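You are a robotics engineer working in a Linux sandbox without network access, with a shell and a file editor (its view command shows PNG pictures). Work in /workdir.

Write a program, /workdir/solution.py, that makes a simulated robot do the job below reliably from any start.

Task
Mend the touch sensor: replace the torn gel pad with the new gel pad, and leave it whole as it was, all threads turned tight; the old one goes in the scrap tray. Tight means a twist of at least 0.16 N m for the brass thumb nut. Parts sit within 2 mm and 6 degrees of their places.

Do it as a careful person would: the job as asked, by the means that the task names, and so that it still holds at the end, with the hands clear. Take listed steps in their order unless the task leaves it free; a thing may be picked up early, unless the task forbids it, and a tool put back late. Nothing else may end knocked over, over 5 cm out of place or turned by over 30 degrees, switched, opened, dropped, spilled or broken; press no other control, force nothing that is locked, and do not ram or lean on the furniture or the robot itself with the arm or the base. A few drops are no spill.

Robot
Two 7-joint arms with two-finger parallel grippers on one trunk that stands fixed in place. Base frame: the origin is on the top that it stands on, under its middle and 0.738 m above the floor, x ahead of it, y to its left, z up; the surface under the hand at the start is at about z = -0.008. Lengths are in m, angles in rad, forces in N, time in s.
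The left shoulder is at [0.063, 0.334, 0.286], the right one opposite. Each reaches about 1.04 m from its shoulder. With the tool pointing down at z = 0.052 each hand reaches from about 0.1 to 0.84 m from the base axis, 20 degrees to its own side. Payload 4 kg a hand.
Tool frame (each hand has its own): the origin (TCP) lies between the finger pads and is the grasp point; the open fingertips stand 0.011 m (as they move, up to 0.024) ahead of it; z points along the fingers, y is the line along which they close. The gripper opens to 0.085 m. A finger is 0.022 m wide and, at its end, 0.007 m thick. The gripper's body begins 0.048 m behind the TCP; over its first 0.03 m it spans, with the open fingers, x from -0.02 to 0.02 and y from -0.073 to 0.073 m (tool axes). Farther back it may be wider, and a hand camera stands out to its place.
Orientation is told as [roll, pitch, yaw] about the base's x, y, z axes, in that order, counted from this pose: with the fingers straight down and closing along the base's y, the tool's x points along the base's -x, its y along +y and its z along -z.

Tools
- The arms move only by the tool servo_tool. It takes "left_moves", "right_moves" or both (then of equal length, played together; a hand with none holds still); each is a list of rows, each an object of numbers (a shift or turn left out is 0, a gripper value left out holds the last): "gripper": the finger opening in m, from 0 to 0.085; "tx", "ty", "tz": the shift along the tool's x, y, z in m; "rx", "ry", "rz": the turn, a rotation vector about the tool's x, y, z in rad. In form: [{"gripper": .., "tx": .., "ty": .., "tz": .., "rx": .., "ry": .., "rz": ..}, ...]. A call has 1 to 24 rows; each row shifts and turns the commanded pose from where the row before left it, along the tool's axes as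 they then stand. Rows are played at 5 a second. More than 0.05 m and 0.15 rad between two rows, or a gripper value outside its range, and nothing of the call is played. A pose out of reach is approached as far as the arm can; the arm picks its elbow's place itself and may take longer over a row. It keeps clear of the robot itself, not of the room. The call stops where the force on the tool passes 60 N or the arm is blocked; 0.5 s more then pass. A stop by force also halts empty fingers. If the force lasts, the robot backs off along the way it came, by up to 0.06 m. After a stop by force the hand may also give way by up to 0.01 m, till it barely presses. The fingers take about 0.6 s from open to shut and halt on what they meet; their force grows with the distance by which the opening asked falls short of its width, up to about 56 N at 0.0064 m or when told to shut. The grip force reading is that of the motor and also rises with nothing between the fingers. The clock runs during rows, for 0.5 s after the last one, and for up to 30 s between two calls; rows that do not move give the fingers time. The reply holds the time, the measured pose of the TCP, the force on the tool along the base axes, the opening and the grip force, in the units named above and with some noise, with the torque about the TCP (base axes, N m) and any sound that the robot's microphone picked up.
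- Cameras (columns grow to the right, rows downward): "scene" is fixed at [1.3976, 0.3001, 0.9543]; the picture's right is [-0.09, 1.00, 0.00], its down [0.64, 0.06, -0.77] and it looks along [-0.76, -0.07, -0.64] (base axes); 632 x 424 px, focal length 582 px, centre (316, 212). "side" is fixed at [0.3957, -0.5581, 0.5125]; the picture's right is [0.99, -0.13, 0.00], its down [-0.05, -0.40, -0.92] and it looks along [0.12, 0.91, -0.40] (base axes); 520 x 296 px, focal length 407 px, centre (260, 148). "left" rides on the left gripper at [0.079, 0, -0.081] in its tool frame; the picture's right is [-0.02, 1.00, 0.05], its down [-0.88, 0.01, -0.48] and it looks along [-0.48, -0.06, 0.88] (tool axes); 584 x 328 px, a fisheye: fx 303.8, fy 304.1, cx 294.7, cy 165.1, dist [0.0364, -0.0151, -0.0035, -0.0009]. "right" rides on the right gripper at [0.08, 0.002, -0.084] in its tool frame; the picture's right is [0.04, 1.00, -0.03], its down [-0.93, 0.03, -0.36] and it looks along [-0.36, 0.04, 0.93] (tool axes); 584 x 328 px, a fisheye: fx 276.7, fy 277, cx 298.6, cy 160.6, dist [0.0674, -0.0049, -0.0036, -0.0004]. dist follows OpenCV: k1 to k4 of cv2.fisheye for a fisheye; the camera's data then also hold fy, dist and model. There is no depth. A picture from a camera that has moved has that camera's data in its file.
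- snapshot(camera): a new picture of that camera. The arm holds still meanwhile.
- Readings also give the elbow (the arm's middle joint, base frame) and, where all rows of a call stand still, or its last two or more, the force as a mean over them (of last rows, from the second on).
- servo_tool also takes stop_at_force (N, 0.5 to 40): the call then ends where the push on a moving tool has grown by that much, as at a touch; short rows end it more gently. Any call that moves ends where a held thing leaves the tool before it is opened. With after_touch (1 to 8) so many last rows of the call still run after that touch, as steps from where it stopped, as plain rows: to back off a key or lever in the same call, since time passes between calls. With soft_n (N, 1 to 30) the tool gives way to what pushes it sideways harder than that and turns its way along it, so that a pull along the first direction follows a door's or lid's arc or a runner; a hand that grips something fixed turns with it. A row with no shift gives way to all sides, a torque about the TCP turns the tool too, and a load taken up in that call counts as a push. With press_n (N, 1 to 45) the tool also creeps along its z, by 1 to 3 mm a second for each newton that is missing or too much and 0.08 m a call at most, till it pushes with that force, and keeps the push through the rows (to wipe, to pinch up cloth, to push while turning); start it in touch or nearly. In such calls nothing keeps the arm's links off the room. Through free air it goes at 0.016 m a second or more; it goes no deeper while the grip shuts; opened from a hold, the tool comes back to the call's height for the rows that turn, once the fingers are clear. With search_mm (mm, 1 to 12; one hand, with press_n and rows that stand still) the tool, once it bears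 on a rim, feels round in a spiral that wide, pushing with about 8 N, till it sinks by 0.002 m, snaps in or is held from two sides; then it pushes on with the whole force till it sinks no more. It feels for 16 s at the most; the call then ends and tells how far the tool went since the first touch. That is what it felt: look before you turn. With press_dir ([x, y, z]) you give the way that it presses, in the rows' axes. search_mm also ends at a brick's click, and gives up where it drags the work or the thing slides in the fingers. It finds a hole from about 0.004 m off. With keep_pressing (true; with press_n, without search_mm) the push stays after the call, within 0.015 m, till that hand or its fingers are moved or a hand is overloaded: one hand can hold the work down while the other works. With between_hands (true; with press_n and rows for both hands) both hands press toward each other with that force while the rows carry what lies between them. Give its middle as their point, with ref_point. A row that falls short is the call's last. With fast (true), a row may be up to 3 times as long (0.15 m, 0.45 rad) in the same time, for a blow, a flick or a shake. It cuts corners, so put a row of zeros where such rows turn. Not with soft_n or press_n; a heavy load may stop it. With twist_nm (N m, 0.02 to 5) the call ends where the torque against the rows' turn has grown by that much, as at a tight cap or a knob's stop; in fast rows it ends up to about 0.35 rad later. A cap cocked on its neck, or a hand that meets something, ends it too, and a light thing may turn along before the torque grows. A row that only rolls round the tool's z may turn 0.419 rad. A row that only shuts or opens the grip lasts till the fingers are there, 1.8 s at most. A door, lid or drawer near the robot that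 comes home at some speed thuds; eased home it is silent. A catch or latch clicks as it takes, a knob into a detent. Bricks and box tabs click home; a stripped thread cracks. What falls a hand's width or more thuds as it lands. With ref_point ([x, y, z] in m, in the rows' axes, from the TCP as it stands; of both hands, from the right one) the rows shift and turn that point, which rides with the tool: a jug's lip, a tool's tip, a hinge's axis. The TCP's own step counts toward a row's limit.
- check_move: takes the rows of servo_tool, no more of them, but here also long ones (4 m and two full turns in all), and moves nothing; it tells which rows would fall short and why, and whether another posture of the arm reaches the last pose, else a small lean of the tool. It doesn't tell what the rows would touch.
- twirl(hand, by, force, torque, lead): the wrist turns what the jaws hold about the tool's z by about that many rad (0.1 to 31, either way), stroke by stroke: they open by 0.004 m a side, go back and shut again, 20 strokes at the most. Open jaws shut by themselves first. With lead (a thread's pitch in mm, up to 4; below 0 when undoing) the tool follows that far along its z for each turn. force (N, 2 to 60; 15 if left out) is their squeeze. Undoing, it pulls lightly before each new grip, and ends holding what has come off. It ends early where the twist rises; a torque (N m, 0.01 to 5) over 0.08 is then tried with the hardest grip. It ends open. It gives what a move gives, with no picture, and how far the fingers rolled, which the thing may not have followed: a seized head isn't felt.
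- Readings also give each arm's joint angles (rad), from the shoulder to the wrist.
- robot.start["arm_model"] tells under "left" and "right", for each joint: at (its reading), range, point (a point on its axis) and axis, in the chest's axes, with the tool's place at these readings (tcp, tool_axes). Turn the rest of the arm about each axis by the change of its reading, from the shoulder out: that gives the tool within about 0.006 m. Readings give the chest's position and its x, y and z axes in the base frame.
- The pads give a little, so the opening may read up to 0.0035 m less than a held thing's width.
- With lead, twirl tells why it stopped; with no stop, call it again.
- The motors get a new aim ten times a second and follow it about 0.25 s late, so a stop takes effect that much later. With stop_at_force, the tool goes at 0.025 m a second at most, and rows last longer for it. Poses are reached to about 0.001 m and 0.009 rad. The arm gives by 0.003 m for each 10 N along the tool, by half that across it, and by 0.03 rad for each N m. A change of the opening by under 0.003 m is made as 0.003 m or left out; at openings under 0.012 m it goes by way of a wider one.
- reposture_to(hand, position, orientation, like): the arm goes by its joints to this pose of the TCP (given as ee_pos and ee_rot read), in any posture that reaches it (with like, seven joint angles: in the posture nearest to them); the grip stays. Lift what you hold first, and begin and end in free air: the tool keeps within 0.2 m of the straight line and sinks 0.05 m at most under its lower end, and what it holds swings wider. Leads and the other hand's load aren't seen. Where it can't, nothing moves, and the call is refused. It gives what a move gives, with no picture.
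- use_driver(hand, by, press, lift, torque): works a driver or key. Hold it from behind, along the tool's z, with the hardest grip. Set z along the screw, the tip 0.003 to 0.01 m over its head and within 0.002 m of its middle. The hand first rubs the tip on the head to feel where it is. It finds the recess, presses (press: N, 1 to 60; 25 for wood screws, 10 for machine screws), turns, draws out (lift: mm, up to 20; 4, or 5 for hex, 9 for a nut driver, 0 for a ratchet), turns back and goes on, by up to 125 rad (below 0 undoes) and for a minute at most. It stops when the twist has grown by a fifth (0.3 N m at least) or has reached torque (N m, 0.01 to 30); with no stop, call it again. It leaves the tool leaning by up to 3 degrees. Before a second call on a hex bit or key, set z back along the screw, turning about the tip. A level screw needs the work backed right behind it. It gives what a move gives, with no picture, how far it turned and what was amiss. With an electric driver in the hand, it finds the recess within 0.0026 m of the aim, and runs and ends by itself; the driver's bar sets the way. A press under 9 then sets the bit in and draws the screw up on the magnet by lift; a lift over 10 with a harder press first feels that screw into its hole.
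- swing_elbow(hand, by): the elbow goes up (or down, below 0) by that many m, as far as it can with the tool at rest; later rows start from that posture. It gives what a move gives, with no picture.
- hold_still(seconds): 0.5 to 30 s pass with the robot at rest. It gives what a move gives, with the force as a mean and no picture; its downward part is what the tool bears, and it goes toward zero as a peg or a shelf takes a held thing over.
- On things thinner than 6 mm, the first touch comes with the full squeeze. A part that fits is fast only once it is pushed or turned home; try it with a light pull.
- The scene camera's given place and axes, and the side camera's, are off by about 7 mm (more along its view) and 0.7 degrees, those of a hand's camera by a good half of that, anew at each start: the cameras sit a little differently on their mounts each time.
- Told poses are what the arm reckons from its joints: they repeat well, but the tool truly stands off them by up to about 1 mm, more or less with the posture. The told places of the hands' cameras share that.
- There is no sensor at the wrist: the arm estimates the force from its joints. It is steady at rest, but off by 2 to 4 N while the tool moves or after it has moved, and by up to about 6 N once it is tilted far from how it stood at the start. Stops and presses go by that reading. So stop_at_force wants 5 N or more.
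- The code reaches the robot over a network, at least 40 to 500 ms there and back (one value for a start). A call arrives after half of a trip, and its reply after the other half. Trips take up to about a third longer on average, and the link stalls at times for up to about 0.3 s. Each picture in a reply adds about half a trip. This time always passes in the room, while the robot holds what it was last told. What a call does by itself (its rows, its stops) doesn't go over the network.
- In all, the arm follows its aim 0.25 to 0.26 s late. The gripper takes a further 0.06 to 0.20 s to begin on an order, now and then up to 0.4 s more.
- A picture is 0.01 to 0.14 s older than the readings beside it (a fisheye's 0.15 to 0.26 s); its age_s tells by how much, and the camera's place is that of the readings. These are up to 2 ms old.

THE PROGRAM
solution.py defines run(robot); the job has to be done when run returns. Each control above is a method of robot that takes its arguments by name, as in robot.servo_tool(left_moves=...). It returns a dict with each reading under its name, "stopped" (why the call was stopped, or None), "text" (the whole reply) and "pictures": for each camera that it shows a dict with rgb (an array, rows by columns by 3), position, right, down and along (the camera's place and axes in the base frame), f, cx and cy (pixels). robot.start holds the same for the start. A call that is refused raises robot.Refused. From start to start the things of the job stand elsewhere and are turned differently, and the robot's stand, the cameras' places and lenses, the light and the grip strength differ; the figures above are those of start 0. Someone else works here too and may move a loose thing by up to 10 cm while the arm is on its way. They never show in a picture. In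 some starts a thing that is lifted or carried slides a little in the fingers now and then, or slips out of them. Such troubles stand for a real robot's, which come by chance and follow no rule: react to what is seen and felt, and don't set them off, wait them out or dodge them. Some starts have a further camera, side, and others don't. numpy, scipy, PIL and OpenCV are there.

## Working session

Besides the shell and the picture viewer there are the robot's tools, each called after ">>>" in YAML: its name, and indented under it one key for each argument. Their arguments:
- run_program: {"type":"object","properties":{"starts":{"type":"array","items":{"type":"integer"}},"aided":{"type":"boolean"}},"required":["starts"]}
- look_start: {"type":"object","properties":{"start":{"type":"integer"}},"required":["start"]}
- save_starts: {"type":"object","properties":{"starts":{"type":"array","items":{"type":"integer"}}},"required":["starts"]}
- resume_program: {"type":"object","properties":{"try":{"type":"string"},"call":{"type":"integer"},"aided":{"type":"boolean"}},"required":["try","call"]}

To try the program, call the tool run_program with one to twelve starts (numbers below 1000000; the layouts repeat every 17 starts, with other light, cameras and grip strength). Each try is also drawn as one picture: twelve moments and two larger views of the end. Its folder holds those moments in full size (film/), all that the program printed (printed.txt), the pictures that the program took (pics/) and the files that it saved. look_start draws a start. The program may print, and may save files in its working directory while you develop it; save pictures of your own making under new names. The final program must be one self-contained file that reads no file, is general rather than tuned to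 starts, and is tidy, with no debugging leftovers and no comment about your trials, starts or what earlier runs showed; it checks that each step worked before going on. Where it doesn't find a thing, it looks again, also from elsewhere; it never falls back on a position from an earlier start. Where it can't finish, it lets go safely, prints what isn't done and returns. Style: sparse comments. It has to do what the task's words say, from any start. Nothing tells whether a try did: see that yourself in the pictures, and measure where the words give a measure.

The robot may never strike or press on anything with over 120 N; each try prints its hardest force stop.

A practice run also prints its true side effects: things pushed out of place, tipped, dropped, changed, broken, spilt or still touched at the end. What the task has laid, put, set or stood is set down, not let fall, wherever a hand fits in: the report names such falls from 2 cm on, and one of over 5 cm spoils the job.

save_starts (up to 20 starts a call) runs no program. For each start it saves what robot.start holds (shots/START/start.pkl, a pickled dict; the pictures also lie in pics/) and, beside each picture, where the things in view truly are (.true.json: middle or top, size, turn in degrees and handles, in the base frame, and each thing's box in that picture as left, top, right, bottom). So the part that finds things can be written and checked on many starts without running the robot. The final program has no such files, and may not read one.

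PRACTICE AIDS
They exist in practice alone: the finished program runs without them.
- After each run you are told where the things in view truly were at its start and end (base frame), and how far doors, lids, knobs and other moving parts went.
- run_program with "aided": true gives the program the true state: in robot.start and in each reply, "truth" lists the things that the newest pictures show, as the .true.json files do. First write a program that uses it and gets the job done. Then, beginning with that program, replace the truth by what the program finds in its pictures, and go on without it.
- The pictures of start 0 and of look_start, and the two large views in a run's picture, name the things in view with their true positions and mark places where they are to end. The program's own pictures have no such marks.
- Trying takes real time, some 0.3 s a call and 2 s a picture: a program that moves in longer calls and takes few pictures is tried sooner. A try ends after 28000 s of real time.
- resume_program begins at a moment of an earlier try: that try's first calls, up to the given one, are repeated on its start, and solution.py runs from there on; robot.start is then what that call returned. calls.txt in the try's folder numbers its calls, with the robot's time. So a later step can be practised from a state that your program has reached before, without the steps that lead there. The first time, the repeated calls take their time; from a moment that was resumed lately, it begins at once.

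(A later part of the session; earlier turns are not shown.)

```bash
cd /workdir && cat src/f_arm.py
```

```text
# ---------------------------------------------------------------- the arms

def rows_along(poses):
    steps = [inv(A) @ B for A, B in zip(poses, poses[1:])]
    return [dict(zip(("tx", "ty", "tz", "rx", "ry", "rz"), map(float, [*S[:3, 3], *turn_of(S)]))) for S in steps]


class Arm:
    WRIST = np.array([0, 0, -0.31])
    UPPER_ARM, FOREARM = 0.42, 0.314
    BEHIND_HAND = np.vstack([lattice(box(0.03, 0.035, -0.11, -0.065, x=0.085), 0.015),
                             lattice(box(0.048, 0.048, -0.25, -0.1), 0.04),
                             lattice(box(0.065, 0.065, -0.37, -0.25), 0.05)])

    def __init__(self, robot, hand):
        self.robot, self.hand = robot, hand
        model = robot.start["arm_model"][hand]
        self.shoulder = np.add(robot.start["chest position"], [*model["point"][0][:2], model["point"][1][2]])
        self.sense = np.sign(model["axis"][0][2])
        self.read(robot.start)
        self.forget_aim()
        self.mount = inv(self.pose) @ View(robot.start["pictures"][hand]).told
        self.fix = np.eye(4)
        self.stowed = False

    def read(self, reply):
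        keys = "ee_pos", "ee_rot", "finger_gap", "grasp_force", "joint angles", "elbow"
        position, angles, self.gap, self.squeeze, self.joints, self.elbow = (reply[f"{self.hand}_{k}"] for k in keys)
        self.pose = frame(position, Rotation.from_euler("xyz", angles).as_rotvec()) @ FINGERS_DOWN
        self.stopped, self.text = reply["stopped"] or "", reply["text"]

    def forget_aim(self, strained=False):
        """Go on from the measured pose. Under strain the commanded one lies elsewhere, as the next move shows."""
        self.aim, self.readings = self.pose, 0 if strained else 1

    def bearing(self, point):
        return np.arctan2(*(point - self.shoulder)[1::-1])

    def twist(self, pose):
        """The wrist's roll, from the middle of its range."""
        return wrap(yaw_of(pose) - self.bearing(apply(pose, self.WRIST)) - np.pi)

    def strain(self, pose):
        """How awkward a pose is: twisted, leaning, far, near, or with a straight wrist. Infinite if out of reach."""
        wrist, twist = apply(pose, self.WRIST) - self.shoulder, abs(self.twist(pose))
        span, radius = norm(wrist), norm(wrist[:2])
        if not 0.26 < span < 0.71 or radius < 0.17 or twist > 2.4:
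            return np.inf
        forearm = np.arcsin(wrist[2] / span) - np.arccos(
            (self.FOREARM ** 2 + span ** 2 - self.UPPER_ARM ** 2) / (2 * self.FOREARM * span))
        bend = forearm - np.arctan2(pose[2, 2], pose[:2, 2] @ wrist[:2] / radius)
        if bend < 0.1:
            return np.inf
        return 0.5 * twist ** 2 + 3 * abs(lean_of(pose)) + 30 * max(0, span - 0.66) + 8 * max(0, 0.4 - bend)

    def tangled(self):
        return abs(self.joints[4]) > 1.6 or self.joints[5] < 0

    def raise_elbow(self, slack=0.3):
        wrist = apply(self.pose, self.WRIST) - self.shoulder
        upright, plane = np.cross(wrist, UP), np.cross(wrist, self.elbow - self.shoulder)
        if upright @ plane < np.cos(slack) * norm(upright) * norm(plane):
            before = self.pose
            self.read(self.robot.swing_elbow(hand=self.hand, by=0.3))
            note(norm((before - self.pose)[:3, 3]) > 0.002 and ("   elbow moved the tool", (before - self.pose)[:3, 3]))
            self.forget_aim()

    def sweep(self, start, end):
        """Poses from start to end that wind the wrist the right way and keep off the arm's own base."""
        roll = self.sense * self.joints[6]
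        a, b = ([*(apply(T, self.WRIST) - self.shoulder), self.twist(T), lean_of(T)] for T in (start, end))
        a[3] = roll + wrap(a[3] - roll)
        count = min(16, int(max(apart(start, end) / 0.039, abs(b[3] - a[3]) / 0.25)) + 1)
        nearest, poses = min(0.3, norm(a[:2]), norm(b[:2])), []
        for x, y, z, twist, lean in np.linspace(a, b, count + 1)[1:-1]:
            out = max(1, nearest / np.hypot(x, y))
            wrist = self.shoulder + [x * out, y * out, z]
            poses.append(tool(wrist, self.bearing(wrist) + np.pi + twist, lean) @ frame(-self.WRIST))
        return [start, *poses, end]

    def can_follow(self, poses):
        try:
            reply = self.robot.check_move(**{f"{self.hand}_moves": rows_along([self.aim, *poses])})
        except self.robot.Refused:
            return False
        note("short" in reply["text"] and ("   check", reply["text"][:150], poses[-1][:3, 3]))
        return "short" not in reply["text"]

    def servo(self, rows, **options):
        self.read(self.robot.servo_tool(**{f"{self.hand}_moves": rows}, **options))
        if self.stopped:
            self.forget_aim()

    def move(self, *goals, gap=None, step=0.04, rest=0, touch=None):
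        """Go through the goals. With touch (N), tell whether something was met on the way."""
        path = [self.aim]
        for goal in goals:
            start, change = path[-1], inv(path[-1]) @ goal
            count = int(np.ceil(max(norm(change[:3, 3]) / step, norm(turn_of(change)) / 0.135, 0.1)))
            path += [between(start, goal, (k + 1) / count) for k in range(count)]
        path += path[-1:] * rest
        for first in range(1, len(path), 24):
            piece = path[first:first + 24]
            rows = rows_along([self.aim, *piece])
            if gap is not None:
                rows[0]["gripper"] = float(gap)
            self.aim = piece[-1]
            self.servo(rows, **({"stop_at_force": touch} if touch else {}))
            if touch and "force" in self.stopped:
                return True
            if self.stopped:
                raise Trouble(self.stopped)
            if not touch:
                self.check_aim()
        return False

    def check_aim(self):
        miss = inv(self.aim) @ self.pose
        if self.readings and (norm(miss[:3, 3]) > 4 * MM or norm(turn_of(miss)) > 0.028):
            self.forget_aim(strained=True)
            note("   miss", miss[:3, 3], turn_of(miss))
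            raise Trouble("the arm fell short")
        # Rows add to the commanded pose, which the readings only scatter around.
        self.readings += 1
        self.aim = between(self.aim, self.pose, 1 / min(self.readings, 12))

    def touch_down(self, goal, step=2 * MM, beyond=0.012, early=MM):
        """Sink to the goal and beyond until something bears the tool; a stop that comes early must repeat."""
        for _ in range(4):
            before = self.pose[2, 3]
            if not self.move(raised(goal, -beyond), step=step, touch=7):
                return False
            note("   touch at", round((self.pose - goal)[2, 3] / MM, 1), np.round((self.pose - goal)[:2, 3] / MM, 1))
            if not goal[2, 3] + early < self.pose[2, 3] < before - MM:
                break
        return True

    def press(self, force, **options):
        self.servo([{"tz": 0.0}] * 8, press_n=force, **options)
        note("   press", force, options, self.pose[:3, 3], self.stopped[28:70], self.text.split("first touch")[1:])
        self.forget_aim(strained=not self.stopped)

    def pull_up(self, rise):
        """Rise slowly, and aim higher for as long as something holds the tool back."""
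        start = self.pose[2, 3]
        for _ in range(4):
            self.servo(rows_along([raised(self.aim, dz) for dz in np.linspace(0, rise, 13)]) + [{"tz": 0.0}] * 4)
            if self.stopped or self.pose[2, 3] > start + rise / 2:
                break
        note("   pull", (self.pose[2, 3] - start) / MM, self.stopped)
        self.forget_aim(strained=not self.stopped)
        if "left the tool" in self.stopped or self.pose[2, 3] < start + rise / 2:
            raise Trouble(self.stopped or "it is stuck")

    def grip(self, gap):
        self.servo([{"gripper": float(np.clip(gap, 0, 0.085))}, {"tz": 0.0}, {"tz": 0.0}])

    def twirl(self, **options):
        self.read(self.robot.twirl(hand=self.hand, **options))
        note("   twirl", options, self.pose[:3, 3], self.gap, self.stopped, self.text.split("fingers rolled")[-1][:8])
        self.forget_aim()

    def reposture(self, radius, height, lean):
        """Untwist the arm, with the wrist at that radius and height and at its present bearing."""
        bearing = self.bearing(apply(self.pose, self.WRIST))
        wrist = apply(level(self.shoulder * [1, 1, 0], bearing), (radius, 0, height))
        pose = tool(wrist, bearing + np.pi, lean) @ frame(-self.WRIST)
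        if self.pose[2, 3] < 0.4:
            self.move(at_height(self.aim, 0.42))
        self.read(self.robot.reposture_to(
            hand=self.hand, position=pose[:3, 3].tolist(),
            orientation=Rotation.from_matrix((pose @ FINGERS_DOWN)[:3, :3]).as_euler("xyz").tolist(),
            like=[float(self.sense * bearing), 0.2, 0.0, 1.2, 0.0, 1.2, 0.0]))
        note("   reposture", self.hand, self.joints, self.stopped)
        self.forget_aim()

    def stow(self):
        if not self.stowed:
            self.reposture(0.2, 0.9, 1.2)
            self.stowed = True

    def unstow(self):
        self.reposture(0.38, 0.73, 0.2)
        self.stowed = False

    def view(self):
        return View(self.robot.snapshot(camera=self.hand)["pictures"][self.hand], self)
```

```bash
cd /workdir && cat src/g_bench.py
```

```text
# ---------------------------------------------------------------- the bench: what is where, and ways across it

class Bench:
    def __init__(self, robot):
        self.robot = robot
        self.arms = [Arm(robot, "left"), Arm(robot, "right")]
        self.arm = self.table = self.tray = self.held = self.in_hand = None
        self.base, self.hood = Part("base", "base"), Part("dust hood", "hood")
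        self.nuts = [Part("first thumb nut", "nut"), Part("second thumb nut", "nut")]
        self.plate, self.ring = Part("clamp plate", "plate"), Part("light ring", "ring")
        self.torn, self.new = Part("torn gel pad", "pad"), Part("new gel pad", "pad")
        self.parts = [self.base, self.hood, *self.nuts, self.plate, self.ring, self.torn, self.new]
        self.sights = []

    @property
    def ground(self):
        return self.base.pose[2, 3]

    def solids(self, without=None):
        found = [solid for part in self.parts if part.pose is not None and part not in (without, self.held)
                 for solid in part.solids()]
        return found + (tray_solids(*self.tray) if self.tray else [])

    def hand_points(self, poses, gap):
        points = np.vstack([Arm.BEHIND_HAND, *(lattice(b, 0.012) for b in hand_boxes(gap))])
        return np.vstack([apply(T, points) for T in poses])

    def hazard(self, points):
        return self.table.hazard(points) if self.table else np.full(len(points), TALLEST)

    def route(self, goal, gap):
        """Up, across and down to the goal, as low as is clear."""
        start = self.arm.aim
        if apart(start, goal) < 0.006 and norm(turn_of(inv(start) @ goal)) < 0.1:
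            return [at_height(start, max(start[2, 3], goal[2, 3])), goal]
        way = self.arm.sweep(at_height(start, 0), at_height(goal, 0))
        points = self.hand_points(way, max(gap, self.arm.gap))
        if self.held:
            load = np.vstack([lattice(b, 0.015) for b in self.held.boxes])
            points = np.vstack([points, *(apply(T @ self.in_hand, load) for T in way)])
        below = np.maximum(tops(points, grown(self.solids(), (0.015, 0.015, 0))), self.hazard(points))
        unforeseen = 0.055 if apart(start, goal) > 0.06 else 0.01
        height = max((np.maximum(below, unforeseen) - points[:, 2]).max() + 0.02, min(start[2, 3], goal[2, 3]))
        heights = np.linspace(max(height, start[2, 3]), max(height, goal[2, 3]), len(way))
        return [*(raised(T, z) for T, z in zip(way, heights)), goal]

    def risk(self, pose, gap):
        points = self.hand_points([pose], gap)
        return max(0, (self.hazard(points) - points[:, 2]).max())

    def attainable(self, poses, gap, without=None, margin=0.0):
        """Those of the tool poses that the hand can get to, the ones clear of anything unknown first."""
        solids, clear = grown(self.solids(without), (3 * MM, 3 * MM, 0)), []
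        for pose in itertools.islice((T for T in poses if np.isfinite(self.arm.strain(T))), 120):
            low = raised(pose, -margin)
            points, risk = self.hand_points([low], gap), self.risk(low, gap)
            below = np.maximum(tops(points, solids), self.ground if self.table else -1)
            if (points[:, 2] > below - MM).all() and not (margin and risk):
                clear.append((np.ceil(risk / 0.015), pose))
        for risk, pose in sorted(clear, key=lambda item: item[0])[:30]:
            if self.arm.can_follow(self.route(pose, gap)):
                note(risk > 0 and ("   risk", risk))
                yield pose

    def go(self, goal, gap=None):
        arm = self.arm
        way = self.route(goal, gap or arm.gap)[:-1]
        while len(way) > 2 and abs(arm.twist(goal) - arm.twist(arm.aim)) + 4 * apart(goal, arm.aim) > 1:
            arm.move(*way[:8], gap=gap)
            arm.raise_elbow()
            way = way[8:] or way[-1:]
        risk = self.risk(goal, gap or arm.gap)
        arm.move(*way, raised(goal, min(risk, way[-1][2, 3] - goal[2, 3])), gap=gap, rest=2)
        if risk and arm.move(goal, rest=2, touch=10):
            raise Trouble("something is in the hand's way")

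    def look(self, point, distance, twist, lean=0.35, aside=0.0):
        """A picture of a place from about that distance and side, or None."""
        arm = self.arm
        gap = None if self.held else 0.085
        if arm.tangled() and not self.held:
            arm.unstow()
        back = frame(-apply(arm.mount, np.array([aside, -0.12, 1]) * distance))
        poses = [raised(tool(point, arm.bearing(point) + np.pi + twist + turn, lean + nod) @ back, higher)
                 for higher, nod, turn in itertools.product((0, 0.06, 0.13), (0, 0.25, -0.35, -0.7), (0, -0.5, 0.5))]
        for pose in itertools.islice(self.attainable(poses, gap or arm.gap, margin=0.02), 3):
            try:
                self.go(pose, gap)
                return arm.view()
            except Trouble:
                if self.held:
                    raise
        return None

    def looks(self, point, distance, *angles):
        return filter(None, (self.look(point, distance, *np.atleast_1d(angle)) for angle in angles))

    # ------------------------------------------------------------ the sensor

    def place_of(self, part):
        side = 2 * self.nuts.index(part) - 1 if part.kind == "nut" else 0
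        return side * STUD_X, 0, DRAWINGS[part.kind].get("seat", 0)

    def add_sights(self, views):
        shown = [self.hood] if self.hood.seated else [self.plate, *self.nuts]
        for view, part in itertools.product(views, [self.base, *shown]):
            others = [] if part is self.hood else grown(self.solids(part), (0, 0, -MM))
            self.sights.append((view, part, self.place_of(part), others))

    def set_sensor(self, pose, scale):
        for part in self.parts:
            built_in = part is not self.new and part.pose is part.seat
            part.resize(scale)
            part.seat = pose @ frame(np.array(self.place_of(part)) * scale * MM)
            if built_in:
                part.pose = part.seat

    def fit_sensor(self, free, reaches):
        pose = fit(self.sights, self.base.pose, free, reaches)
        self.set_sensor(pose, self.base.scale)
        scores = [agreement(view, part, part.seat, others) for view, part, _, others in self.sights]
        note("sensor", pose[:3, 3], np.degrees(yaw_of(pose)), self.base.scale, self.arm.fix[:3, 3], turn_of(self.arm.fix), np.round(scores, 2))
        return np.mean(scores)

    def rough_places(self):
        yield from hood_places([View(p) for p in self.robot.start["pictures"].values()])[:2]
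        for arm in self.arms:
            arm.stow()
        cameras = self.robot.start["pictures"]
        yield from hood_places([View(self.robot.snapshot(camera=c)["pictures"][c]) for c in cameras])[:3]

    def use(self, arm):
        for other in self.arms:
            if other is not arm:
                other.stow()
        if arm is not self.arm or arm.stowed:
            arm.unstow()
        self.arm = arm

    def find_sensor(self):
        """Find the closed sensor from high up; gives the pictures."""
        for place in self.rough_places():
            self.use(min(self.arms, key=lambda arm: abs(norm((place - arm.shoulder)[:2]) - 0.45)))
            views = list(self.looks(place, 0.37, 0, (-1.1, 0.35, 0.25), (1.1, 0.35, 0.25)))
            for view in views:
                outline_seen = footprint(view, "orange", 0.043, 0.093, (0.095, 0.055), (0.145, 0.095))
                if outline_seen is None:
                    continue
                self.arm.fix[:], self.sights = np.eye(4), []
                self.set_sensor(at_height(outline_seen[0], -0.005), outline_seen[1][0] / 0.119)
                self.add_sights([view])
                self.fit_sensor(FLAT + (2,) + SCALE, (10, 6, 4))
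                self.sights = []
                self.add_sights(views)
                if self.fit_sensor(FLAT + (2,) + SCALE + MOUNT, (16, 12, 8, 5, 3, 2, 2)) > 0.6:
                    return views
        raise Trouble("the sensor was not found")

    def touch_table(self):
        """The table's height where the shut fingers meet it."""
        arm = self.arm
        spots = [(cost, spot @ tool(UP * (tip_reach(0) + 0.03), 0)) for cost, spot in self.free_spots(self.nuts[0])]
        poses = [T for _, T in sorted(spots, key=lambda item: item[0] + arm.strain(item[1]))]
        for pose in itertools.islice(self.attainable(poses, 0, margin=0.03), 0, 12, 4):
            self.go(pose, 0.0)
            arm.move(raised(pose, -0.023), step=0.005, touch=10)
            touched = arm.touch_down(raised(pose, -0.03), step=MM, early=-1)
            height = arm.pose[2, 3] - tip_reach(0)
            note("table", height, self.ground)
            if touched and abs(height - self.ground) < 5 * MM:
                return height
        raise Trouble("the table was not felt where it was seen")

    def measure_studs(self):
        first = len(self.sights)
        self.add_sights(self.looks(self.plate.pose[:3, 3], 0.17, (-1.2, 0), (0, 0), (1.2, 0)))
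        self.fit_sensor(FLAT + SCALE + MOUNT, (4, 3, 2, 2))
        self.sights = [sight for sight in self.sights[first:] if sight[1] is not self.base]
        if not self.sights or self.fit_sensor(FLAT, (3, 2, 2)) < 0.5:
            raise Trouble("the clamp plate and its nuts were not seen under the hood")

    def survey(self):
        """Pictures from several sides and a touch fix the sensor's pose and size, and the camera's mount."""
        views = self.find_sensor()
        self.spot_tray(views)
        self.table = Table(views, self.base.pose, self.solids())
        self.add_sights(self.looks(apply(self.hood.pose, (0, 0, 0.02)), 0.22,
                                   (1.3, -0.1), (0, 0.35, 0.5), (0, 0.35, -0.5), (-1.3, -0.1)))
        self.fit_sensor(FLAT + (2,) + SCALE + MOUNT, (8, 5, 3, 2, 2))
        self.set_sensor(at_height(self.base.pose, self.touch_table()), self.base.scale)
        self.fit_sensor(FLAT + SCALE + MOUNT, (5, 3, 2, 2))
        self.find(self.new, self.base.pose[:3, 3], views)
        if not self.spot_tray(views):
            self.find_tray()
        views += self.looks(self.tray[0][:3, 3], 0.45, 0.9, -0.6)
        self.table = Table(views, self.base.pose, self.solids())
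        note(dump(self, views))

    # ------------------------------------------------------------ loose things

    def free_spots(self, part):
        table = self.table
        standing = [np.zeros(3), *(arm.shoulder * [1, 1, 0] for arm in self.arms)]
        solids = self.solids(part) + (grown(self.new.solids(), 0.03) if part is self.hood else [])
        free = table.mask & (tops(table.grid, grown(solids, table.CELL)) < -0.5)
        for foot in standing:
            free &= norm(table.grid - foot) > 0.1
        room = ndimage.distance_transform_edt(free) * table.CELL
        # The top certainly spans what stands on it.
        known = np.vstack([standing, *(apply(T, corners(b)) for T, b in self.solids())])
        span = cv2.convexHull(np.float32(known[:, :2]))
        centres = table.grid[::3, ::3][room[::3, ::3] > 0.025] * [1, 1, 0] + self.ground * UP
        loose = tops(table.grid, grown([s for s in solids if apart(s[0], self.base.pose) > 0.05], part.width / 2)) > -0.5
        passing = table.read(loose * 1.0, np.linspace(self.base.pose[:3, 3], centres, 20)).mean(0)
        beyond = np.array([max(0, -cv2.pointPolygonTest(span, tuple(map(float, c[:2])), True)) for c in centres])
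        reach = norm((centres - self.arm.shoulder)[:, :2])
        costs = ((4 + 8 * passing) * norm(centres - self.base.pose[:3, 3]) + 10 * beyond
                 + 12 * np.maximum(0, 0.1 - table.read(table.inside, centres))
                 + 30 * np.maximum(0, abs(reach - 0.46) - 0.14))
        rim, spots = lattice(box(*part.size[:2] / 2, 0, 0), 0.015), []
        for yaw in yaw_of(self.base.pose) + np.arange(8) * np.pi / 4:
            margin = table.read(room, centres[:, None] + apply(level((0, 0, 0), yaw), rim)).min(1)
            total = costs + 100 * np.maximum(0, 0.032 - margin) + 100 * (margin < 0.015)
            spots += [(total[k], level(centres[k], yaw)) for k in np.argsort(total)[:16:2] if total[k] < 100]
        return spots

    def scan(self, centre, distance):
        """Pictures of a place from several sides, then of the table around it."""
        yield from self.looks(centre, distance, 0, 1.2)
        yield from self.looks(centre, 0.45, -1.2, 0)
        for bearing in np.arange(6) * np.pi / 3:
            point = apply(level(centre, bearing), (0.27, 0, 0))
            if self.table.read(self.table.outside, point[None])[0] < 0.08:
                yield from self.looks(point, 0.4, 0)

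    def spot_tray(self, views):
        for view in views:
            tray = footprint(view, "yellow", self.ground + 0.004, self.ground + 0.026, (0.11, 0.08), (0.19, 0.14))
            if tray:
                self.tray = tray
                note("tray", tray[0][:3, 3], np.degrees(yaw_of(tray[0])), tray[1])
                return True
        return False

    def find_tray(self):
        if not self.spot_tray(self.scan((self.tray[0] if self.tray else self.base.pose)[:3, 3], 0.36)):
            raise Trouble("the scrap tray was not found")
        return self.tray[0][:3, 3]

    def sightings(self, view, part, centre):
        """Poses in which the part may be lying in this picture, the likeliest first."""
        others = self.solids(part)
        deck = apply(self.base.pose, (0, 0.02, 0))
        deck[2] = tops(deck[None], others)[0]
        yaws = np.linspace(0, np.pi, 1 if part.kind == "nut" else 30, endpoint=False)
        found = []
        for middle, radius in (([*centre[:2], self.ground], 0.75 * view.eye[2]), (deck, 0.06)):
            for pose in search(view, part, [level(middle, yaw) for yaw in yaws], radius, others):
                if self.could_lie(part, pose):
                    pose = fit_part([view], part, pose, others, reaches=(5, 3, 2))
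                    found.append((agreement(view, part, pose, others), pose))
        found.sort(key=lambda item: -item[0])
        note("   sightings", [(round(s, 2), T[:3, 3]) for s, T in found[:4]])
        return [pose for score, pose in found if score > 0.5]

    def could_lie(self, part, pose):
        """Amid bare table, not inside the sensor, and not where its twin is."""
        middle, face = apply(pose, part.size * UP / 2), apply(pose, part.face)
        around = middle + np.array(circle(norm(part.size[:2]) / 2 / MM + 22, 0))[:, :3] * MM
        others = [other for other in self.parts if other is not part and other.pose is not None]
        sensor = [solid for other in others if other.seated for solid in other.solids()]
        return ((self.table.read(self.table.outside, around) < 0.004).mean() > 0.4
                and (tops(face, sensor) < face[:, 2] + 0.003).all()
                and all(apart(pose, other.pose) > 0.012 for other in others if other.kind == part.kind))

    def confirm(self, part, pose):
        """Take a close look from two sides, and keep the pose if the part is there."""
        others, views = self.solids(part), []

        def score(T):
            return min(agreement(view, part, T, others) for view in views)

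        for view in self.looks(apply(pose, part.size * UP / 2), 0.2, (-0.7, 0.05), (0.7, 0.05)):
            views.append(view)
            pose = fit_part(views, part, pose, others, free=FREE, reaches=(8, 5, 3, 2, 2))
            note("   confirm", part.name, pose[:3, 3], np.degrees([yaw_of(pose), tilt_of(pose)]), round(score(pose), 2))
            if score(pose) < 0.5 or not self.right_one(view, part, pose):
                return False
        if not views:
            return False
        flat = [level(pose[:3, 3], yaw_of(pose))]
        flat[:0] = [at_height(flat[0], z) for z in (self.ground, part.seat[2, 3]) if abs(z - pose[2, 3]) < 2 * MM]
        flat = [fit_part(views, part, T, others) for T in flat if tilt_of(pose) * part.size[0] < 4.5 * MM]
        note("   flat", [round(score(T), 2) for T in flat])
        part.pose, part.strayed = next((T for T in flat if score(T) > score(pose) - 0.15), pose), False
        return True

    def right_one(self, view, part, pose):
        if part.kind == "pad" and shows_tear(view, part, pose) != (part is self.torn):
            return False
        return looks_like(view, part, pose, self.solids(part))

    def find(self, part, centre, views=()):
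        tried = []
        for view in itertools.chain(views, self.scan(centre, 0.3)):
            fresh = (T for T in self.sightings(view, part, centre) if sum(apart(T, t) < 0.015 for t in tried) < 2)
            for pose in itertools.islice(fresh, 2):
                if self.confirm(part, pose):
                    return
                tried.append(pose)
        raise Lost(f"the {part.name} was not found")
```

```bash
cd /workdir && cat src/h_job.py
```

```text
# ---------------------------------------------------------------- the repair

class Repair(Bench):
    PLAY = 0.014
    TIGHT = 0.26

    def grasps(self, part):
        """The ways to take a part, as (cost, tool pose in the part's frame)."""
        yaws = np.linspace(0, 2 * np.pi, 12 if part.kind == "nut" else 2, endpoint=False)
        leans = [0] if self.on_stud(part) else (0, 0.2, -0.2, 0.4, -0.4, 0.6)
        shifts = (0, 0.025, -0.025) if part.kind in ("plate", "ring") else [0]
        found = []
        for yaw, lean, shift, rise in itertools.product(yaws, leans, shifts, (0, 2.5 * MM)):
            tips = part.tips + rise + 0.011 * abs(np.sin(lean))
            found.append((120 * abs(shift) + 1200 * rise,
                          tool((shift, 0, tips), yaw, lean) @ frame(-UP * tip_reach(part.width))))
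        return found

    def on_stud(self, part):
        return part.kind == "nut" and apart(part.pose, part.seat) < 2.5 * MM and tilt_of(part.pose) < 0.3

    def ranked(self, goals, grasp):
        """Tool poses for (cost, pose) goals of a part in that grasp, with their cost, the best first."""
        poses = [(cost + self.arm.strain(goal @ grasp), goal @ grasp) for cost, goal in goals]
        return sorted(poses, key=lambda item: item[0])

    def destination(self, part, goals, grasp):
        poses = (pose for _, pose in self.ranked(goals, grasp))
        return next(self.attainable(poses, part.width + self.PLAY, part), None)

    def plan(self, part, goals):
        """A grasp that serves both where the part lies and at one of the goals, or None."""
        options = [(cost + self.ranked(goals, grasp)[0][0], part.pose @ grasp) for cost, grasp in self.grasps(part)]
        poses = (pose for _, pose in self.ranked(options, np.eye(4)))
        for pose in itertools.islice(self.attainable(poses, part.width + self.PLAY, part), 8):
            if self.destination(part, goals, inv(part.pose) @ pose) is not None:
                return inv(part.pose) @ pose
        return None

    # ------------------------------------------------------------ goals

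    def tray_spots(self, part):
        pose, size = self.tray
        return [(20 * abs(x), pose @ level((x, 0, 0), yaw))
                for x in (0, -size[0] / 6, size[0] / 6) for yaw in np.arange(12) * np.pi / 6]

    def seats(self, part):
        turns = np.linspace(0, 2 * np.pi, 12 if part.kind == "nut" else 2, endpoint=False)
        as_it_was = part.kind not in ("nut", "pad")
        return [(turn * as_it_was, part.seat @ level((0, 0, 0), turn)) for turn in turns]

    def set_aside(self, part):
        return part.pose[2, 3] < self.ground + 0.03 and apart(part.pose, self.base.pose) > 0.05

    def in_tray(self, part):
        pose, size = self.tray
        points = np.vstack([apply(inv(pose) @ T, corners(b)) for T, b in part.solids()])
        return (np.abs(points[:, :2]) < size / 2).all() and points[:, 2].min() < 0.006

    # ------------------------------------------------------------ handling

    def inspect(self, part, grasp):
        """Look at the part from just above that grasp, and correct its pose."""
        gap, others = min(0.085, part.width + 0.03), self.solids(part)
        above = next(self.attainable((raised(part.pose @ grasp, dz) for dz in (0.06, 0.045, 0.08, 0.03)), gap), None)
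        part.strayed = True
        if above is None:
            raise Trouble("there is no room to look at it")
        self.go(above, gap)
        view = self.arm.view()
        poses = [fit_part([view], part, part.pose, others, free=(2,) if self.on_stud(part) else FLAT, reaches=reaches)
                 for reaches in ((3, 2, 2), (8, 5, 3, 2), (16, 10, 5, 3, 2))]
        scores = [agreement(view, part, pose, others) - 0.03 * k for k, pose in enumerate(poses)]
        pose = poses[np.argmax(scores)]
        note("inspect", part.name, np.round(scores, 2), pose[:3, 3], np.round((inv(part.pose) @ pose)[:3, 3] / MM, 1), round(np.degrees(yaw_of(inv(part.pose) @ pose)), 1))
        if max(scores) < 0.65 or not self.right_one(view, part, pose):
            raise Trouble("it is not seen where it should be")
        part.pose, part.strayed = pose, False

    def holds(self, part):
        return self.arm.squeeze > 8 and abs(self.arm.gap - part.width) < 3 * MM

    def pick(self, part, grasp):
        arm, screwed = self.arm, self.on_stud(part)
        pose = self.over_stud(part, yaw_of(part.pose @ grasp), 5.5 * MM) if screwed else part.pose @ grasp
        self.go(raised(pose, 0.04), part.width + self.PLAY)
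        part.strayed = True
        if arm.touch_down(pose, step=5 * MM, beyond=0) and arm.pose[2, 3] > pose[2, 3] + 2 * MM:
            raise Trouble("something is in the fingers' way")
        if screwed:
            self.unscrew(part)
        arm.grip(part.width - 0.011)
        note("   grip", arm.gap, arm.squeeze, part.width, np.round((inv(pose) @ arm.pose)[:3, 3] / MM, 1), "twist", round(arm.twist(pose), 2), round(lean_of(pose), 2), np.round(grasp[:3, 3] / MM))
        if not self.holds(part):
            raise Trouble("the fingers missed it")
        self.held, self.in_hand = part, inv(grasp)
        if not screwed:
            self.in_hand[[0, 2], 3] = (inv(arm.pose) @ part.pose)[[0, 2], 3]

    def lift(self):
        if apart(self.arm.pose, self.base.pose) < 0.06:
            self.arm.pull_up(0.03)
        else:
            self.arm.move(raised(self.arm.aim, 0.03), step=0.01)

    def carry(self, goals, hover):
        """Take the held part to above the best of the goals; gives the tool's pose at the goal."""
        pose = self.destination(self.held, goals, inv(self.in_hand))
        if pose is None:
            raise Trouble("its place is out of reach")
        self.go(raised(pose, hover))
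        return pose

    def release(self, height=None):
        part, arm = self.held, self.arm
        pose = arm.pose @ self.in_hand
        part.pose = level([*pose[:2, 3], pose[2, 3] if height is None else height], yaw_of(pose))
        self.held = None
        arm.grip(part.width + self.PLAY)
        arm.move(raised(arm.aim, 0.03), step=0.01)

    def set_down(self, pose):
        if not self.arm.touch_down(pose):
            raise Trouble("nothing bears it there")
        self.release((pose @ self.in_hand)[2, 3])

    def put_aside(self, part):
        self.lift()
        self.set_down(self.carry(self.free_spots(part), 0.025))

    def put_in_tray(self, part):
        self.lift()
        for _ in range(3):
            self.find_tray()
            pose = self.carry(self.tray_spots(part), 0.04)
            if tray_shown(self.arm.view(), *self.tray, grown(part.solids(self.arm.pose @ self.in_hand), 0.005)):
                return self.set_down(pose)
        raise Trouble("the tray is not under it")

    def check_grip(self):
        """See that the held part lies in the fingers as it was taken, or only hangs a little lower."""
        arm, part, others = self.arm, self.held, self.solids()
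        view, start = arm.view(), arm.pose @ self.in_hand
        if part.kind == "nut":
            start = start @ level((0, 0, 0), yaw_of(inv(self.in_hand)))
        poses = [fit_part([view], part, start, others, free=(0, 2), reaches=reaches)
                 for reaches in ((3, 2, 2), (8, 5, 3, 2), (20, 12, 6, 3, 2))]
        scores = [agreement(view, part, pose, others) - 0.04 * k for k, pose in enumerate(poses)]
        aside, _, up = (inv(start) @ poses[np.argmax(scores)])[:3, 3]
        note("   in hand", np.round(scores, 2), round(aside / MM, 1), round(up / MM, 1))
        if not self.holds(part) or max(scores) < 0.45 or abs(aside) > 2.5 * MM or -up > max(part.proud, 2.5 * MM):
            raise Trouble("it lies badly in the fingers")

    def put_on_seat(self, part):
        arm = self.arm
        self.lift()
        stud_top = tops(self.nuts[0].seat[None, :3, 3], self.solids())[0]
        pose = raised(self.carry(self.seats(part), stud_top + 0.015 - part.seat[2, 3]), part.rest)
        self.check_grip()
        arm.touch_down(pose, step=1.5 * MM, early=part.proud)
        before = np.inf
        while arm.pose[2, 3] > pose[2, 3] + part.proud:
            if arm.pose[2, 3] > before - 1.5 * MM:
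                raise Trouble("it did not go on")
            before = arm.pose[2, 3]
            arm.press(12, search_mm=3)
        if part is self.hood:
            for force in (20, 34, 45):
                arm.press(force)
                if "snap" in arm.text:
                    break
            arm.press(3)
        if part.kind == "nut":
            self.screw_on(part)
        else:
            self.release(part.seat[2, 3])

    # ------------------------------------------------------------ the nuts

    def over_stud(self, nut, yaw, tips):
        """The tool's pose with the fingertips that high over the plate, where they pass over the gel."""
        return tool(nut.seat[:3, 3] + UP * (tips + tip_reach(nut.width)), yaw)

    def unscrew(self, nut):
        arm = self.arm
        nut.tight = False
        for k in range(8):
            arm.twirl(by=-31.0, lead=-1.0, force=30 if k < 3 else 60)
            if "come off" in arm.stopped:
                return
            if "nothing" in arm.stopped:
                break
            arm.move(self.over_stud(nut, yaw_of(arm.pose), 5.5 * MM), gap=nut.width + 0.01)
        raise Trouble("it did not come off its stud")

    def screw_on(self, nut):
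        arm = self.arm
        self.held, nut.pose = None, raised(nut.seat, 0)
        for k in range(8):
            arm.twirl(by=12.5 if k else 5.0, lead=1.0, torque=self.TIGHT, force=30)
            nut.tight = "twist" in arm.stopped
            if arm.stopped:
                break
            arm.move(self.over_stud(nut, yaw_of(arm.pose), 7.5 * MM))
        arm.grip(nut.width + self.PLAY)
        arm.move(raised(arm.aim, 0.03), step=0.01)

    # ------------------------------------------------------------ the steps

    def free_hand(self):
        """Set down whatever is still held, and rise."""
        arm, part = self.arm, self.held
        if part and arm.squeeze > 8:
            try:
                return self.put_aside(part)
            except Trouble as trouble:
                print(f"{part.name}: {trouble}")
            if self.held and arm.squeeze > 8:
                arm.touch_down(at_height(arm.aim, self.ground), step=3 * MM, beyond=0)
                self.release()
        if self.held:
            pose = arm.pose @ self.in_hand
            part.pose = at_height(pose, max(self.ground, *tops(apply(pose, part.face), self.solids())))
            self.held = None
        arm.grip(arm.gap + self.PLAY)
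        arm.move(raised(arm.aim, 0.04), step=0.01)

    def bring(self, part, goals, put, done):
        """Move the part, until it has been set down and is seen to be where it belongs."""
        note("=== bring", part.name, put.__name__)
        placed = False
        for _ in range(10):
            try:
                if part.strayed and not self.confirm(part, part.pose):
                    self.find(part, part.pose[:3, 3])
                if placed and done(part):
                    return
                grasp, way = self.plan(part, goals(part)), put
                if grasp is None:
                    grasp, way = self.plan(part, self.free_spots(part)), self.put_aside
                if grasp is None:
                    raise Lost(f"the {part.name} cannot be grasped where it lies")
                self.inspect(part, grasp)
                placed = False
                self.pick(part, grasp)
                way(part)
                placed = True
                self.inspect(part, inv(self.in_hand))
                part.strayed = not done(part)
            except (Trouble, self.robot.Refused) as trouble:
                print(f"{part.name}: {trouble}")
                self.free_hand()
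        raise Lost(f"the {part.name} could not be brought to its place")

    def take_off(self, part):
        self.bring(part, self.free_spots, self.put_aside, self.set_aside)
        if part is self.hood:
            self.measure_studs()

    def scrap(self, part):
        self.bring(part, self.tray_spots, self.put_in_tray, self.in_tray)

    def install(self, part):
        self.bring(part, self.seats, self.put_on_seat, lambda p: p.seated and (p.tight or p.kind != "nut"))


def run(robot):
    job = Repair(robot)
    covers = [job.hood, *job.nuts, job.plate, job.ring]
    steps = ([("take off", job.take_off, part) for part in covers] + [("scrap", job.scrap, job.torn)]
             + [("fit", job.install, part) for part in (job.new, *covers[::-1])])
    try:
        job.survey()
        while steps:
            _, step, part = steps[0]
            step(part)
            steps.pop(0)
        print("The sensor is mended, and the torn pad is in the scrap tray.")
    except (Lost, Trouble, robot.Refused) as reason:
        print(f"Stopped: {reason}.")
        print("Not done: " + ", ".join(f"{verb} the {part.name}" for verb, _, part in steps) + ".")
    try:
        if job.table:
            job.free_hand()
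    except (Trouble, robot.Refused) as reason:
        print(f"The hand could not be drawn back: {reason}.")
```

```bash
cd /workdir && cat dev/build.py dev/tail.py dev/util.py dev/calls.py dev/stats.py dev/moved.py dev/ed.py; ls; ls runs 2>/dev/null | tail -30
```

```text
import glob,sys,re
s=''.join(open(f).read() for f in sorted(glob.glob('/workdir/src/*.py')))
if 'final' in sys.argv:
    s=''.join(l for l in s.splitlines(True) if not l.lstrip().startswith('note('))
else:
    s+=open('/workdir/dev/tail.py').read()
    for f in sys.argv[1:]: s+=open(f).read()
compile(s,'solution.py','exec')
open('/workdir/solution.py','w').write(s); print(len(s.splitlines()),'lines')


# ---- development harness
import time as _time, pickle as _pickle, traceback as _tb, builtins as _bi
np.set_printoptions(precision=4, suppress=True, linewidth=250)
_T0 = _time.time(); _LIMIT = 3300; _LOG = []; _REC = [None]
def note(*a):
    if len(a) == 1 and not isinstance(a[0], str):
        if not a[0]: return
        a = a[0]
    r = _REC[0]
    _LOG.append((f"[{r.n:3d} {r.t:6.1f}] " if r else "") + " ".join(("%.4f" % x if isinstance(x, float) else str(x)) for x in a).replace("\n", " | ").replace("np.float64", "").replace("array", ""))
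def print(*a):
    note("!!", *a); _bi.print(*a)
def dump(job, views):
    g = job.table.grid; acc = np.zeros((*g.shape[:2], 3)); n = np.zeros(g.shape[:2])
    for v in views:
        s = v.sees(g); acc += colours_at(v, v.project(g)) * s[..., None]; n += s
    im = acc / np.maximum(n, 1)[..., None]; im[job.table.mask, 2] += 80
    cv2.imwrite("table.png", np.uint8(np.clip(im, 0, 255))[::-1, :, ::-1])
class _Rec:
    def __init__(s, robot):
        s.r, s.n, s.t, s.calls = robot, 0, 0.0, []
        s.start, s.Refused = robot.start, robot.Refused
        s.keep("start", {}, robot.start)
    def keep(s, name, k, d):
        d = dict(d); d["pictures"] = {c: {**{a: b for a, b in p.items() if a != "rgb"}, "png": cv2.imencode(".png", np.asarray(p["rgb"], np.uint8))[1].tobytes()} for c, p in (d.get("pictures") or {}).items()}
        s.calls.append((name, k, d))
    def __getattr__(s, name):
        def call(**k):
            if _time.time() - _T0 > _LIMIT: raise RuntimeError("out of time")
            d = getattr(s.r, name)(**k); s.n += 1; s.t = d.get("t", s.t); s.keep(name, k, d)
            if "heard" in d.get("text", ""): note("   HEARD", d["text"].split("heard")[-1][:40])
            return d
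        return call
_run = run
def run(robot):
    r = _REC[0] = _Rec(robot)
    try: _run(r)
    except Exception: print(_tb.format_exc()[-900:])
    _bi.print("wall", round(_time.time() - _T0))
    open("log.txt", "w").write("\n".join(_LOG) + "\n"); _pickle.dump(r.calls, open("rec.pkl", "wb"))
import json,glob,sys,os,pickle,time
import numpy as np
from PIL import Image
np.set_printoptions(precision=4,suppress=True,linewidth=200)
for f in sorted(glob.glob('/workdir/src/*.py')): exec(compile(open(f).read(),f,'exec'))
def loadpic(f):
    p=json.load(open(f[:-4]+'.json')); p['rgb']=np.array(Image.open(f).convert('RGB')); return p
def tile(ims,n,out='/tmp/a.png'):
    h=max(i.shape[0] for i in ims); w=max(i.shape[1] for i in ims)
    W=np.zeros((h*((len(ims)+n-1)//n),w*n,3),np.uint8)
    for k,i in enumerate(ims):
        if i.ndim==2: i=np.dstack([i]*3)
        W[h*(k//n):h*(k//n)+i.shape[0],w*(k%n):w*(k%n)+i.shape[1]]=np.clip(i,0,255)
    Image.fromarray(W).save(out)
def draw(view,items,zoom=2,crop=None):
    im=cv2.resize(view.rgb.astype(np.uint8),None,fx=zoom,fy=zoom,interpolation=cv2.INTER_CUBIC); allp=[]
    for part,pose,others in items:
        i,px,n=outline(view,part,pose,others); allp.append(px)
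        for p in px: cv2.circle(im,tuple(np.round(((p+0.5)*zoom-0.5)*16).astype(int)),12,(255,0,255),-1,cv2.LINE_AA,4)
    if crop:
        c=(view.project(items[0][1][:3,3])*zoom).astype(int)
        x=int(np.clip(c[0]-crop//2,0,im.shape[1]-crop)); y=int(np.clip(c[1]-crop//2,0,max(0,im.shape[0]-crop))); im=im[y:y+crop,x:x+crop]
    return im
class FakeArm:
    def __init__(s,start,hand):
        s.fix=np.eye(4); s.gap=0.085
        T=frame(start[hand+'_ee_pos'],Rotation.from_euler('xyz',start[hand+'_ee_rot']).as_rotvec())@FINGERS_DOWN
        s.mount=inv(T)@View(start['pictures'][hand]).told
    def view(s,f,gap=0.085):
        p=loadpic(f); s.pose=View(p).told@inv(s.mount); s.gap=gap; v=View(p,s); v.tool=s.pose; return v
def truth(s):
    T={}
    for f in glob.glob(f'/workdir/shots/{s%17}/pics/*.true.json'):
        for t in json.load(open(f))['things']:
            if 'centre' in t: T[t['name']]=t
    return T

QUIET=[False]
def note(*a):
    if len(a)==1 and not isinstance(a[0],str):
        if not a[0]: return
        a=a[0]
    if not QUIET[0]: print(" ".join(("%.4f"%x if isinstance(x,float) else str(x)) for x in a).replace("np.float64","").replace("array","").replace("\n"," | "))
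def dump(*a): pass
class End(Exception): pass
def unpack(d):
    d=dict(d); d['pictures']={c:{**p,'rgb':cv2.imdecode(np.frombuffer(p['png'],np.uint8),1)} for c,p in d['pictures'].items()}; return d
class Replay:
    class Refused(Exception): pass
    def __init__(s,run,stop=10**9):
        s.calls=pickle.load(open(f'/workdir/runs/{run}/rec.pkl','rb')); s.start=unpack(s.calls[0][2]); s.n=0; s.stop=stop
    def __getattr__(s,name):
        def call(**k):
            s.n+=1
            if s.n>=len(s.calls) or s.n>s.stop or s.calls[s.n][0]!=name: raise End(f'{s.n} {name}')
            return unpack(s.calls[s.n][2])
        return call
def recorded(run):
    """job (nothing done yet), {call: view}, truth"""
    r=Replay(run); job=Repair(r); views={}; T={}
    for n,(name,k,d) in enumerate(r.calls):
        for t in d.get('truth') or []:
            if 'centre' in t: T.setdefault(t['name'],t)
        if name=='snapshot' and k['camera'] in('left','right'):
            job.arm=job.arms[k['camera']=='right']; v=views[n]=View(unpack(d)['pictures'][k['camera']],job.arm); v.tool=job.arm.pose; v.gap=job.arm.gap; v.truth=[t for t in d.get('truth') or [] if 'centre' in t]
        elif 'left_ee_pos' in d:
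            for a in job.arms: a.read(d)
    return job,views,T
def replay(run,stop=10**9,quiet=True):
    """re-run the present program on a recording; gives the job"""
    jobs=[]; old=Repair.__init__
    def init(s,r): old(s,r); jobs.append(s)
    Repair.__init__=init; QUIET[0]=quiet
    try: globals()['run'](Replay(run,stop))
    except End as e: print('replay ended',e)
    Repair.__init__=old; QUIET[0]=False
    return jobs[0]
from util import *
r=Replay(sys.argv[1])
for n in range(int(sys.argv[2]),min(len(r.calls),int(sys.argv[3])+1)):
    name,k,d=r.calls[n]; h=k.get('hand') or ('left' if 'left_moves' in k else 'right')
    kk={a:(len(b) if 'moves' in a else b) for a,b in k.items()}
    ex=[l[:200] for l in d['text'].split('\n') if not l.startswith(('left_','right_','chest','t:','left joints','right joints','every row'))]
    if name=='check_move' and not ex: continue
    print(n,name,kk,*[d.get(f'{h}_{x}') for x in ('ee_pos','ee_rot','contact_force','finger_gap','grasp_force')+(('joint angles',) if len(sys.argv)>4 else ()) if f'{h}_{x}' in d],ex if name!='snapshot' else [(t['name'],t['centre'],t['yaw'],t['tilt']) for t in d.get('truth') or [] if 'centre' in t and t['name'] not in('leaflet','scrap tray')])
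import sys,glob,re
pat=sys.argv[1]; want=sys.argv[2]
for d in sorted(glob.glob(f'/workdir/runs/{pat}_start*'),key=lambda s:int(s.split('start')[1])):
    cur=None; out={}
    for l in open(d+'/log.txt'):
        b=l[l.index(']')+1:].strip()
        if b.startswith('=== bring'): cur=b[10:]; out.setdefault(cur,[]); continue
        if cur is None: continue
        num=re.findall(r'-?\d+\.?\d*',b)
        if b.startswith('touch at'): out[cur].append('t%.1f'%float(num[0]))
        elif b.startswith('in hand'): out[cur].append('h(%s %.1f %.1f)'%(max(map(float,num[:3])),float(num[3]),float(num[4])))
        elif b.startswith('press'): out[cur].append('P'+num[0]+('!' if 'sank' in b else ''))
        elif b.startswith('twirl'): out[cur].append('w%.0f'%float(re.findall(r': (-?\d+\.?\d*)',b)[-1])+('T' if 'twist' in b else 'O' if 'come off' in b else ''))
        elif b.startswith('inspect'): out[cur].append('i(%s %s %s %s)'%(max(map(float,num[:3])),*num[6:9]))
        elif b.startswith('HEARD'): out[cur].append(b.split(':')[1].strip()[:5])
        elif b.startswith('pull'): out[cur].append('up%.0f'%float(num[0]))
        elif b.startswith('!!') and 'mended' not in b: out[cur].append('!!'+b.split(':')[-1][:22])
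    for k,v in out.items():
        if re.search(want,k): print(d.split('start')[1],k[:12],' '.join(v))
# when did things move in truth, other than by being carried; and any contact reports
from util import *
for d in sorted(glob.glob(f'/workdir/runs/{sys.argv[1]}*'),key=lambda s:int(s.split('start')[1])):
    run=os.path.basename(d); r=Replay(run); last={}
    steps=[(int(l[1:l.index(' ',2) if l[1]!=' ' else 4]),l.split('bring')[1].strip()) for l in open(d+'/log.txt') if '=== bring' in l]
    for n,(name,k,x) in enumerate(r.calls):
        for l in x['text'].split('\n'):
            if 'leant' in l or 'blocked' in l or 'passed' in l: print(run,n,name,l[:150])
        for t in x.get('truth') or []:
            if 'centre' not in t or 'nut' in t['name']: continue
            c=np.array(t['centre']); p=last.get(t['name'])
            if p and (norm(c-p[1])>0.0035):
                act=[s for i,(m,s) in enumerate(steps) if m<=n and (i+1==len(steps) or steps[i+1][0]>p[0])]
                if not any(t['name'] in a for a in act) or (c[2]<0.04 and p[1][2]<0.04): print(run,t['name'],p[0],'->',n,p[1],c,p[2],t['yaw'],act[-2:])
            last[t['name']]=(n,c,t['yaw'])
class F:
    def __init__(s,n): s.p='/workdir/src/'+n; s.s=open(s.p).read()
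    def r(s,a,b):
        assert s.s.count(a)==1,(s.s.count(a),a); s.s=s.s.replace(a,b); s.w(); return s
    def cut(s,a,b,new=''):
        i=s.s.index(a); j=s.s.index(b,i+1); old=s.s[i:j]; s.s=s.s[:i]+new+s.s[j:]; s.w(); return old
    def w(s): open(s.p,'w').write(s.s)
dev
pics
runs
shots
solution.py
src
start0
009_start10
009_start11
009_start12
009_start15
009_start16
009_start2
009_start3
009_start4
009_start7
009_start8
009_start9
010_start1
010_start11
010_start15
010_start2
010_start3
010_start9
011_start15
012_start0
012_start1
012_start10
012_start11
012_start2
012_start3
012_start4
012_start5
012_start6
012_start7
012_start8
012_start9
```

```bash
cd /workdir/dev && python3 calls.py 012_start1 176 190 | cut -c1-420; echo; python3 calls.py 012_start9 158 172 | cut -c1-420; echo; grep -h '!!' ../runs/012_start*/log.txt | cut -c1-200 | grep -v mended; grep -l '!!' ../runs/012_start*/log.txt
```

```text
178 servo_tool {'left_moves': 9} [0.5537, 0.2995, 0.1363] [-0.002, 0.0, -2.3] [-1.1, -0.6, 1.4] 0.0652 0.0 []
179 snapshot {'camera': 'left'} [('new gel pad', [0.652, 0.484, 0.007], 101.0, 0), ('light ring', [0.556, 0.465, -0.001], 48.0, 0), ('clamp plate', [0.643, 0.225, -0.001], 48.0, 0), ('brass thumb nut', [0.644, 0.405, 0.002], -129.0, 0), ('dust hood', [0.241, 0.044, 0.029], -42.0, 0), ('torn gel pad', [0.554, 0.3, 0.061], 48.0, 0)]
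180 servo_tool {'left_moves': 4} [0.5534, 0.2996, 0.1169] [-0.002, 0.0, -2.3] [-0.5, -0.7, 2.1] 0.0492 0.1 []
181 servo_tool {'left_moves': 8, 'stop_at_force': 7} [0.5536, 0.3, 0.0761] [-0.003, -0.002, -2.307] [-1.1, -0.9, 2.6] 0.0492 0.0 []
182 servo_tool {'left_moves': 3} [0.5541, 0.3, 0.0775] [-0.001, -0.003, -2.307] [-1.5, -0.7, 3.4] 0.0348 44.6 []
183 servo_tool {'left_moves': 16} [0.5536, 0.3, 0.1066] [-0.003, -0.002, -2.307] [-1.7, -0.4, -1.1] 0.0348 44.3 []
185 servo_tool {'left_moves': 14} [0.513, 0.287, 0.1564] [0.004, 0.093, -2.623] [-0.6, 0.5, 1.0] 0.024 0.1 ['stopped in row 5 (left hand): the held thing left the tool; the commanded pose is now the measured one']
186 servo_tool {'left_moves': 3} [0.513, 0.2873, 0.1564] [0.004, 0.093, -2.623] [-0.5, 0.5, 1.6] 0.038 0.1 ['heard: thud, thud']
187 servo_tool {'left_moves': 5} [0.5124, 0.2869, 0.197] [0.003, 0.094, -2.623] [-1.8, -0.8, -0.7] 0.038 0.1 []
189 servo_tool {'left_moves': 13} [0.5072, 0.3188, 0.1703] [0.0, 0.054, 2.344] [-1.5, -0.5, 1.7] 0.0852 0.1 []
190 servo_tool {'left_moves': 4} [0.5073, 0.3188, 0.1703] [0.0, 0.054, 2.348] [-1.5, -0.6, 1.6] 0.0852 0.2 []

160 servo_tool {'left_moves': 8} [0.6504, 0.3446, 0.1352] [0.002, -0.002, -2.43] [-1.7, 0.0, 2.1] 0.0792 0.0 []
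161 snapshot {'camera': 'left'} [('new gel pad', [0.776, 0.507, 0.002], -173.0, 0), ('light ring', [0.651, 0.345, 0.048], 41.0, 0), ('clamp plate', [0.651, 0.345, 0.056], 41.0, 0), ('brass thumb nut', [0.616, 0.204, -0.002], -121.0, 0), ('brass thumb nut', [0.667, 0.224, -0.002], -139.0, 0), ('dust hood', [0.472, 0.285, 0.023], -4.0, 0), ('torn gel pad', [0.651, 0.345, 0.052], 41.0, 0)]
162 servo_tool {'left_moves': 4} [0.6508, 0.3445, 0.116] [0.001, -0.002, -2.421] [-1.3, 0.5, 1.4] 0.0632 0.2 []
163 servo_tool {'left_moves': 9, 'stop_at_force': 7} [0.651, 0.3446, 0.0747] [0.001, -0.002, -2.421] [-0.5, 1.0, 3.5] 0.0632 0.1 []
164 servo_tool {'left_moves': 3} [0.6512, 0.3446, 0.0752] [0.001, -0.002, -2.421] [-0.1, 0.9, 4.3] 0.0492 58.4 []
165 servo_tool {'left_moves': 16} [0.651, 0.3443, 0.105] [0.001, -0.002, -2.421] [0.0, 1.6, -0.1] 0.0492 58.8 []
167 servo_tool {'left_moves': 11} [0.5073, 0.2158, 0.1096] [-0.005, 0.0, -3.056] [-0.9, 1.2, 1.5] 0.038 0.1 ['stopped in row 8 (left hand): the held thing left the tool; the commanded pose is now the measured one']
168 servo_tool {'left_moves': 3} [0.5074, 0.2157, 0.1093] [-0.005, -0.002, -3.054] [-0.5, 1.3, 1.6] 0.052 0.1 []
169 servo_tool {'left_moves': 4} [0.5072, 0.2159, 0.1498] [-0.004, 0.0, -3.054] [-1.9, 0.8, 1.0] 0.052 0.1 []
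171 servo_tool {'left_moves': 11} [0.4936, 0.2359, 0.1288] [-0.005, 0.049, 2.188] [-1.1, 1.2, 2.9] 0.0852 0.0 []
172 servo_tool {'left_moves': 4} [0.4938, 0.2359, 0.1291] [-0.005, 0.049, 2.192] [-1.0, 1.3, 3.0] 0.0852 0.1 []

[185  580.9] !! torn gel pad: stopped in row 5 (left hand): the held thing left the tool; the commanded pose is now the measured one
[280  708.9] !! Stopped: the torn gel pad was not found.
[280  708.9] !! Not done: scrap the torn gel pad, fit the new gel pad, fit the light ring, fit the clamp plate, fit the second thumb nut, fit the first thumb nut, fit the dust hood.
[328 1323.4] !! dust hood: it is not seen where it should be
[331 1374.1] !! dust hood: stopped in row 5 (left hand): the held thing left the tool; the commanded pose is now the measured one
[313 1184.4] !! first thumb nut: it did not go on
[342 1251.5] !! first thumb nut: it did not go on
[114  393.6] !! first thumb nut: it is not seen where it should be
[167  692.0] !! clamp plate: stopped in row 8 (left hand): the held thing left the tool; the commanded pose is now the measured one
[240  782.3] !! Stopped: the clamp plate was not found.
[240  782.3] !! Not done: take off the clamp plate, take off the light ring, scrap the torn gel pad, fit the new gel pad, fit the light ring, fit the clamp plate, fit the second thumb nut, fit the fir
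../runs/012_start0/log.txt
../runs/012_start1/log.txt
../runs/012_start10/log.txt
../runs/012_start11/log.txt
../runs/012_start2/log.txt
../runs/012_start3/log.txt
../runs/012_start4/log.txt
../runs/012_start5/log.txt
../runs/012_start6/log.txt
../runs/012_start7/log.txt
../runs/012_start8/log.txt
../runs/012_start9/log.txt
```

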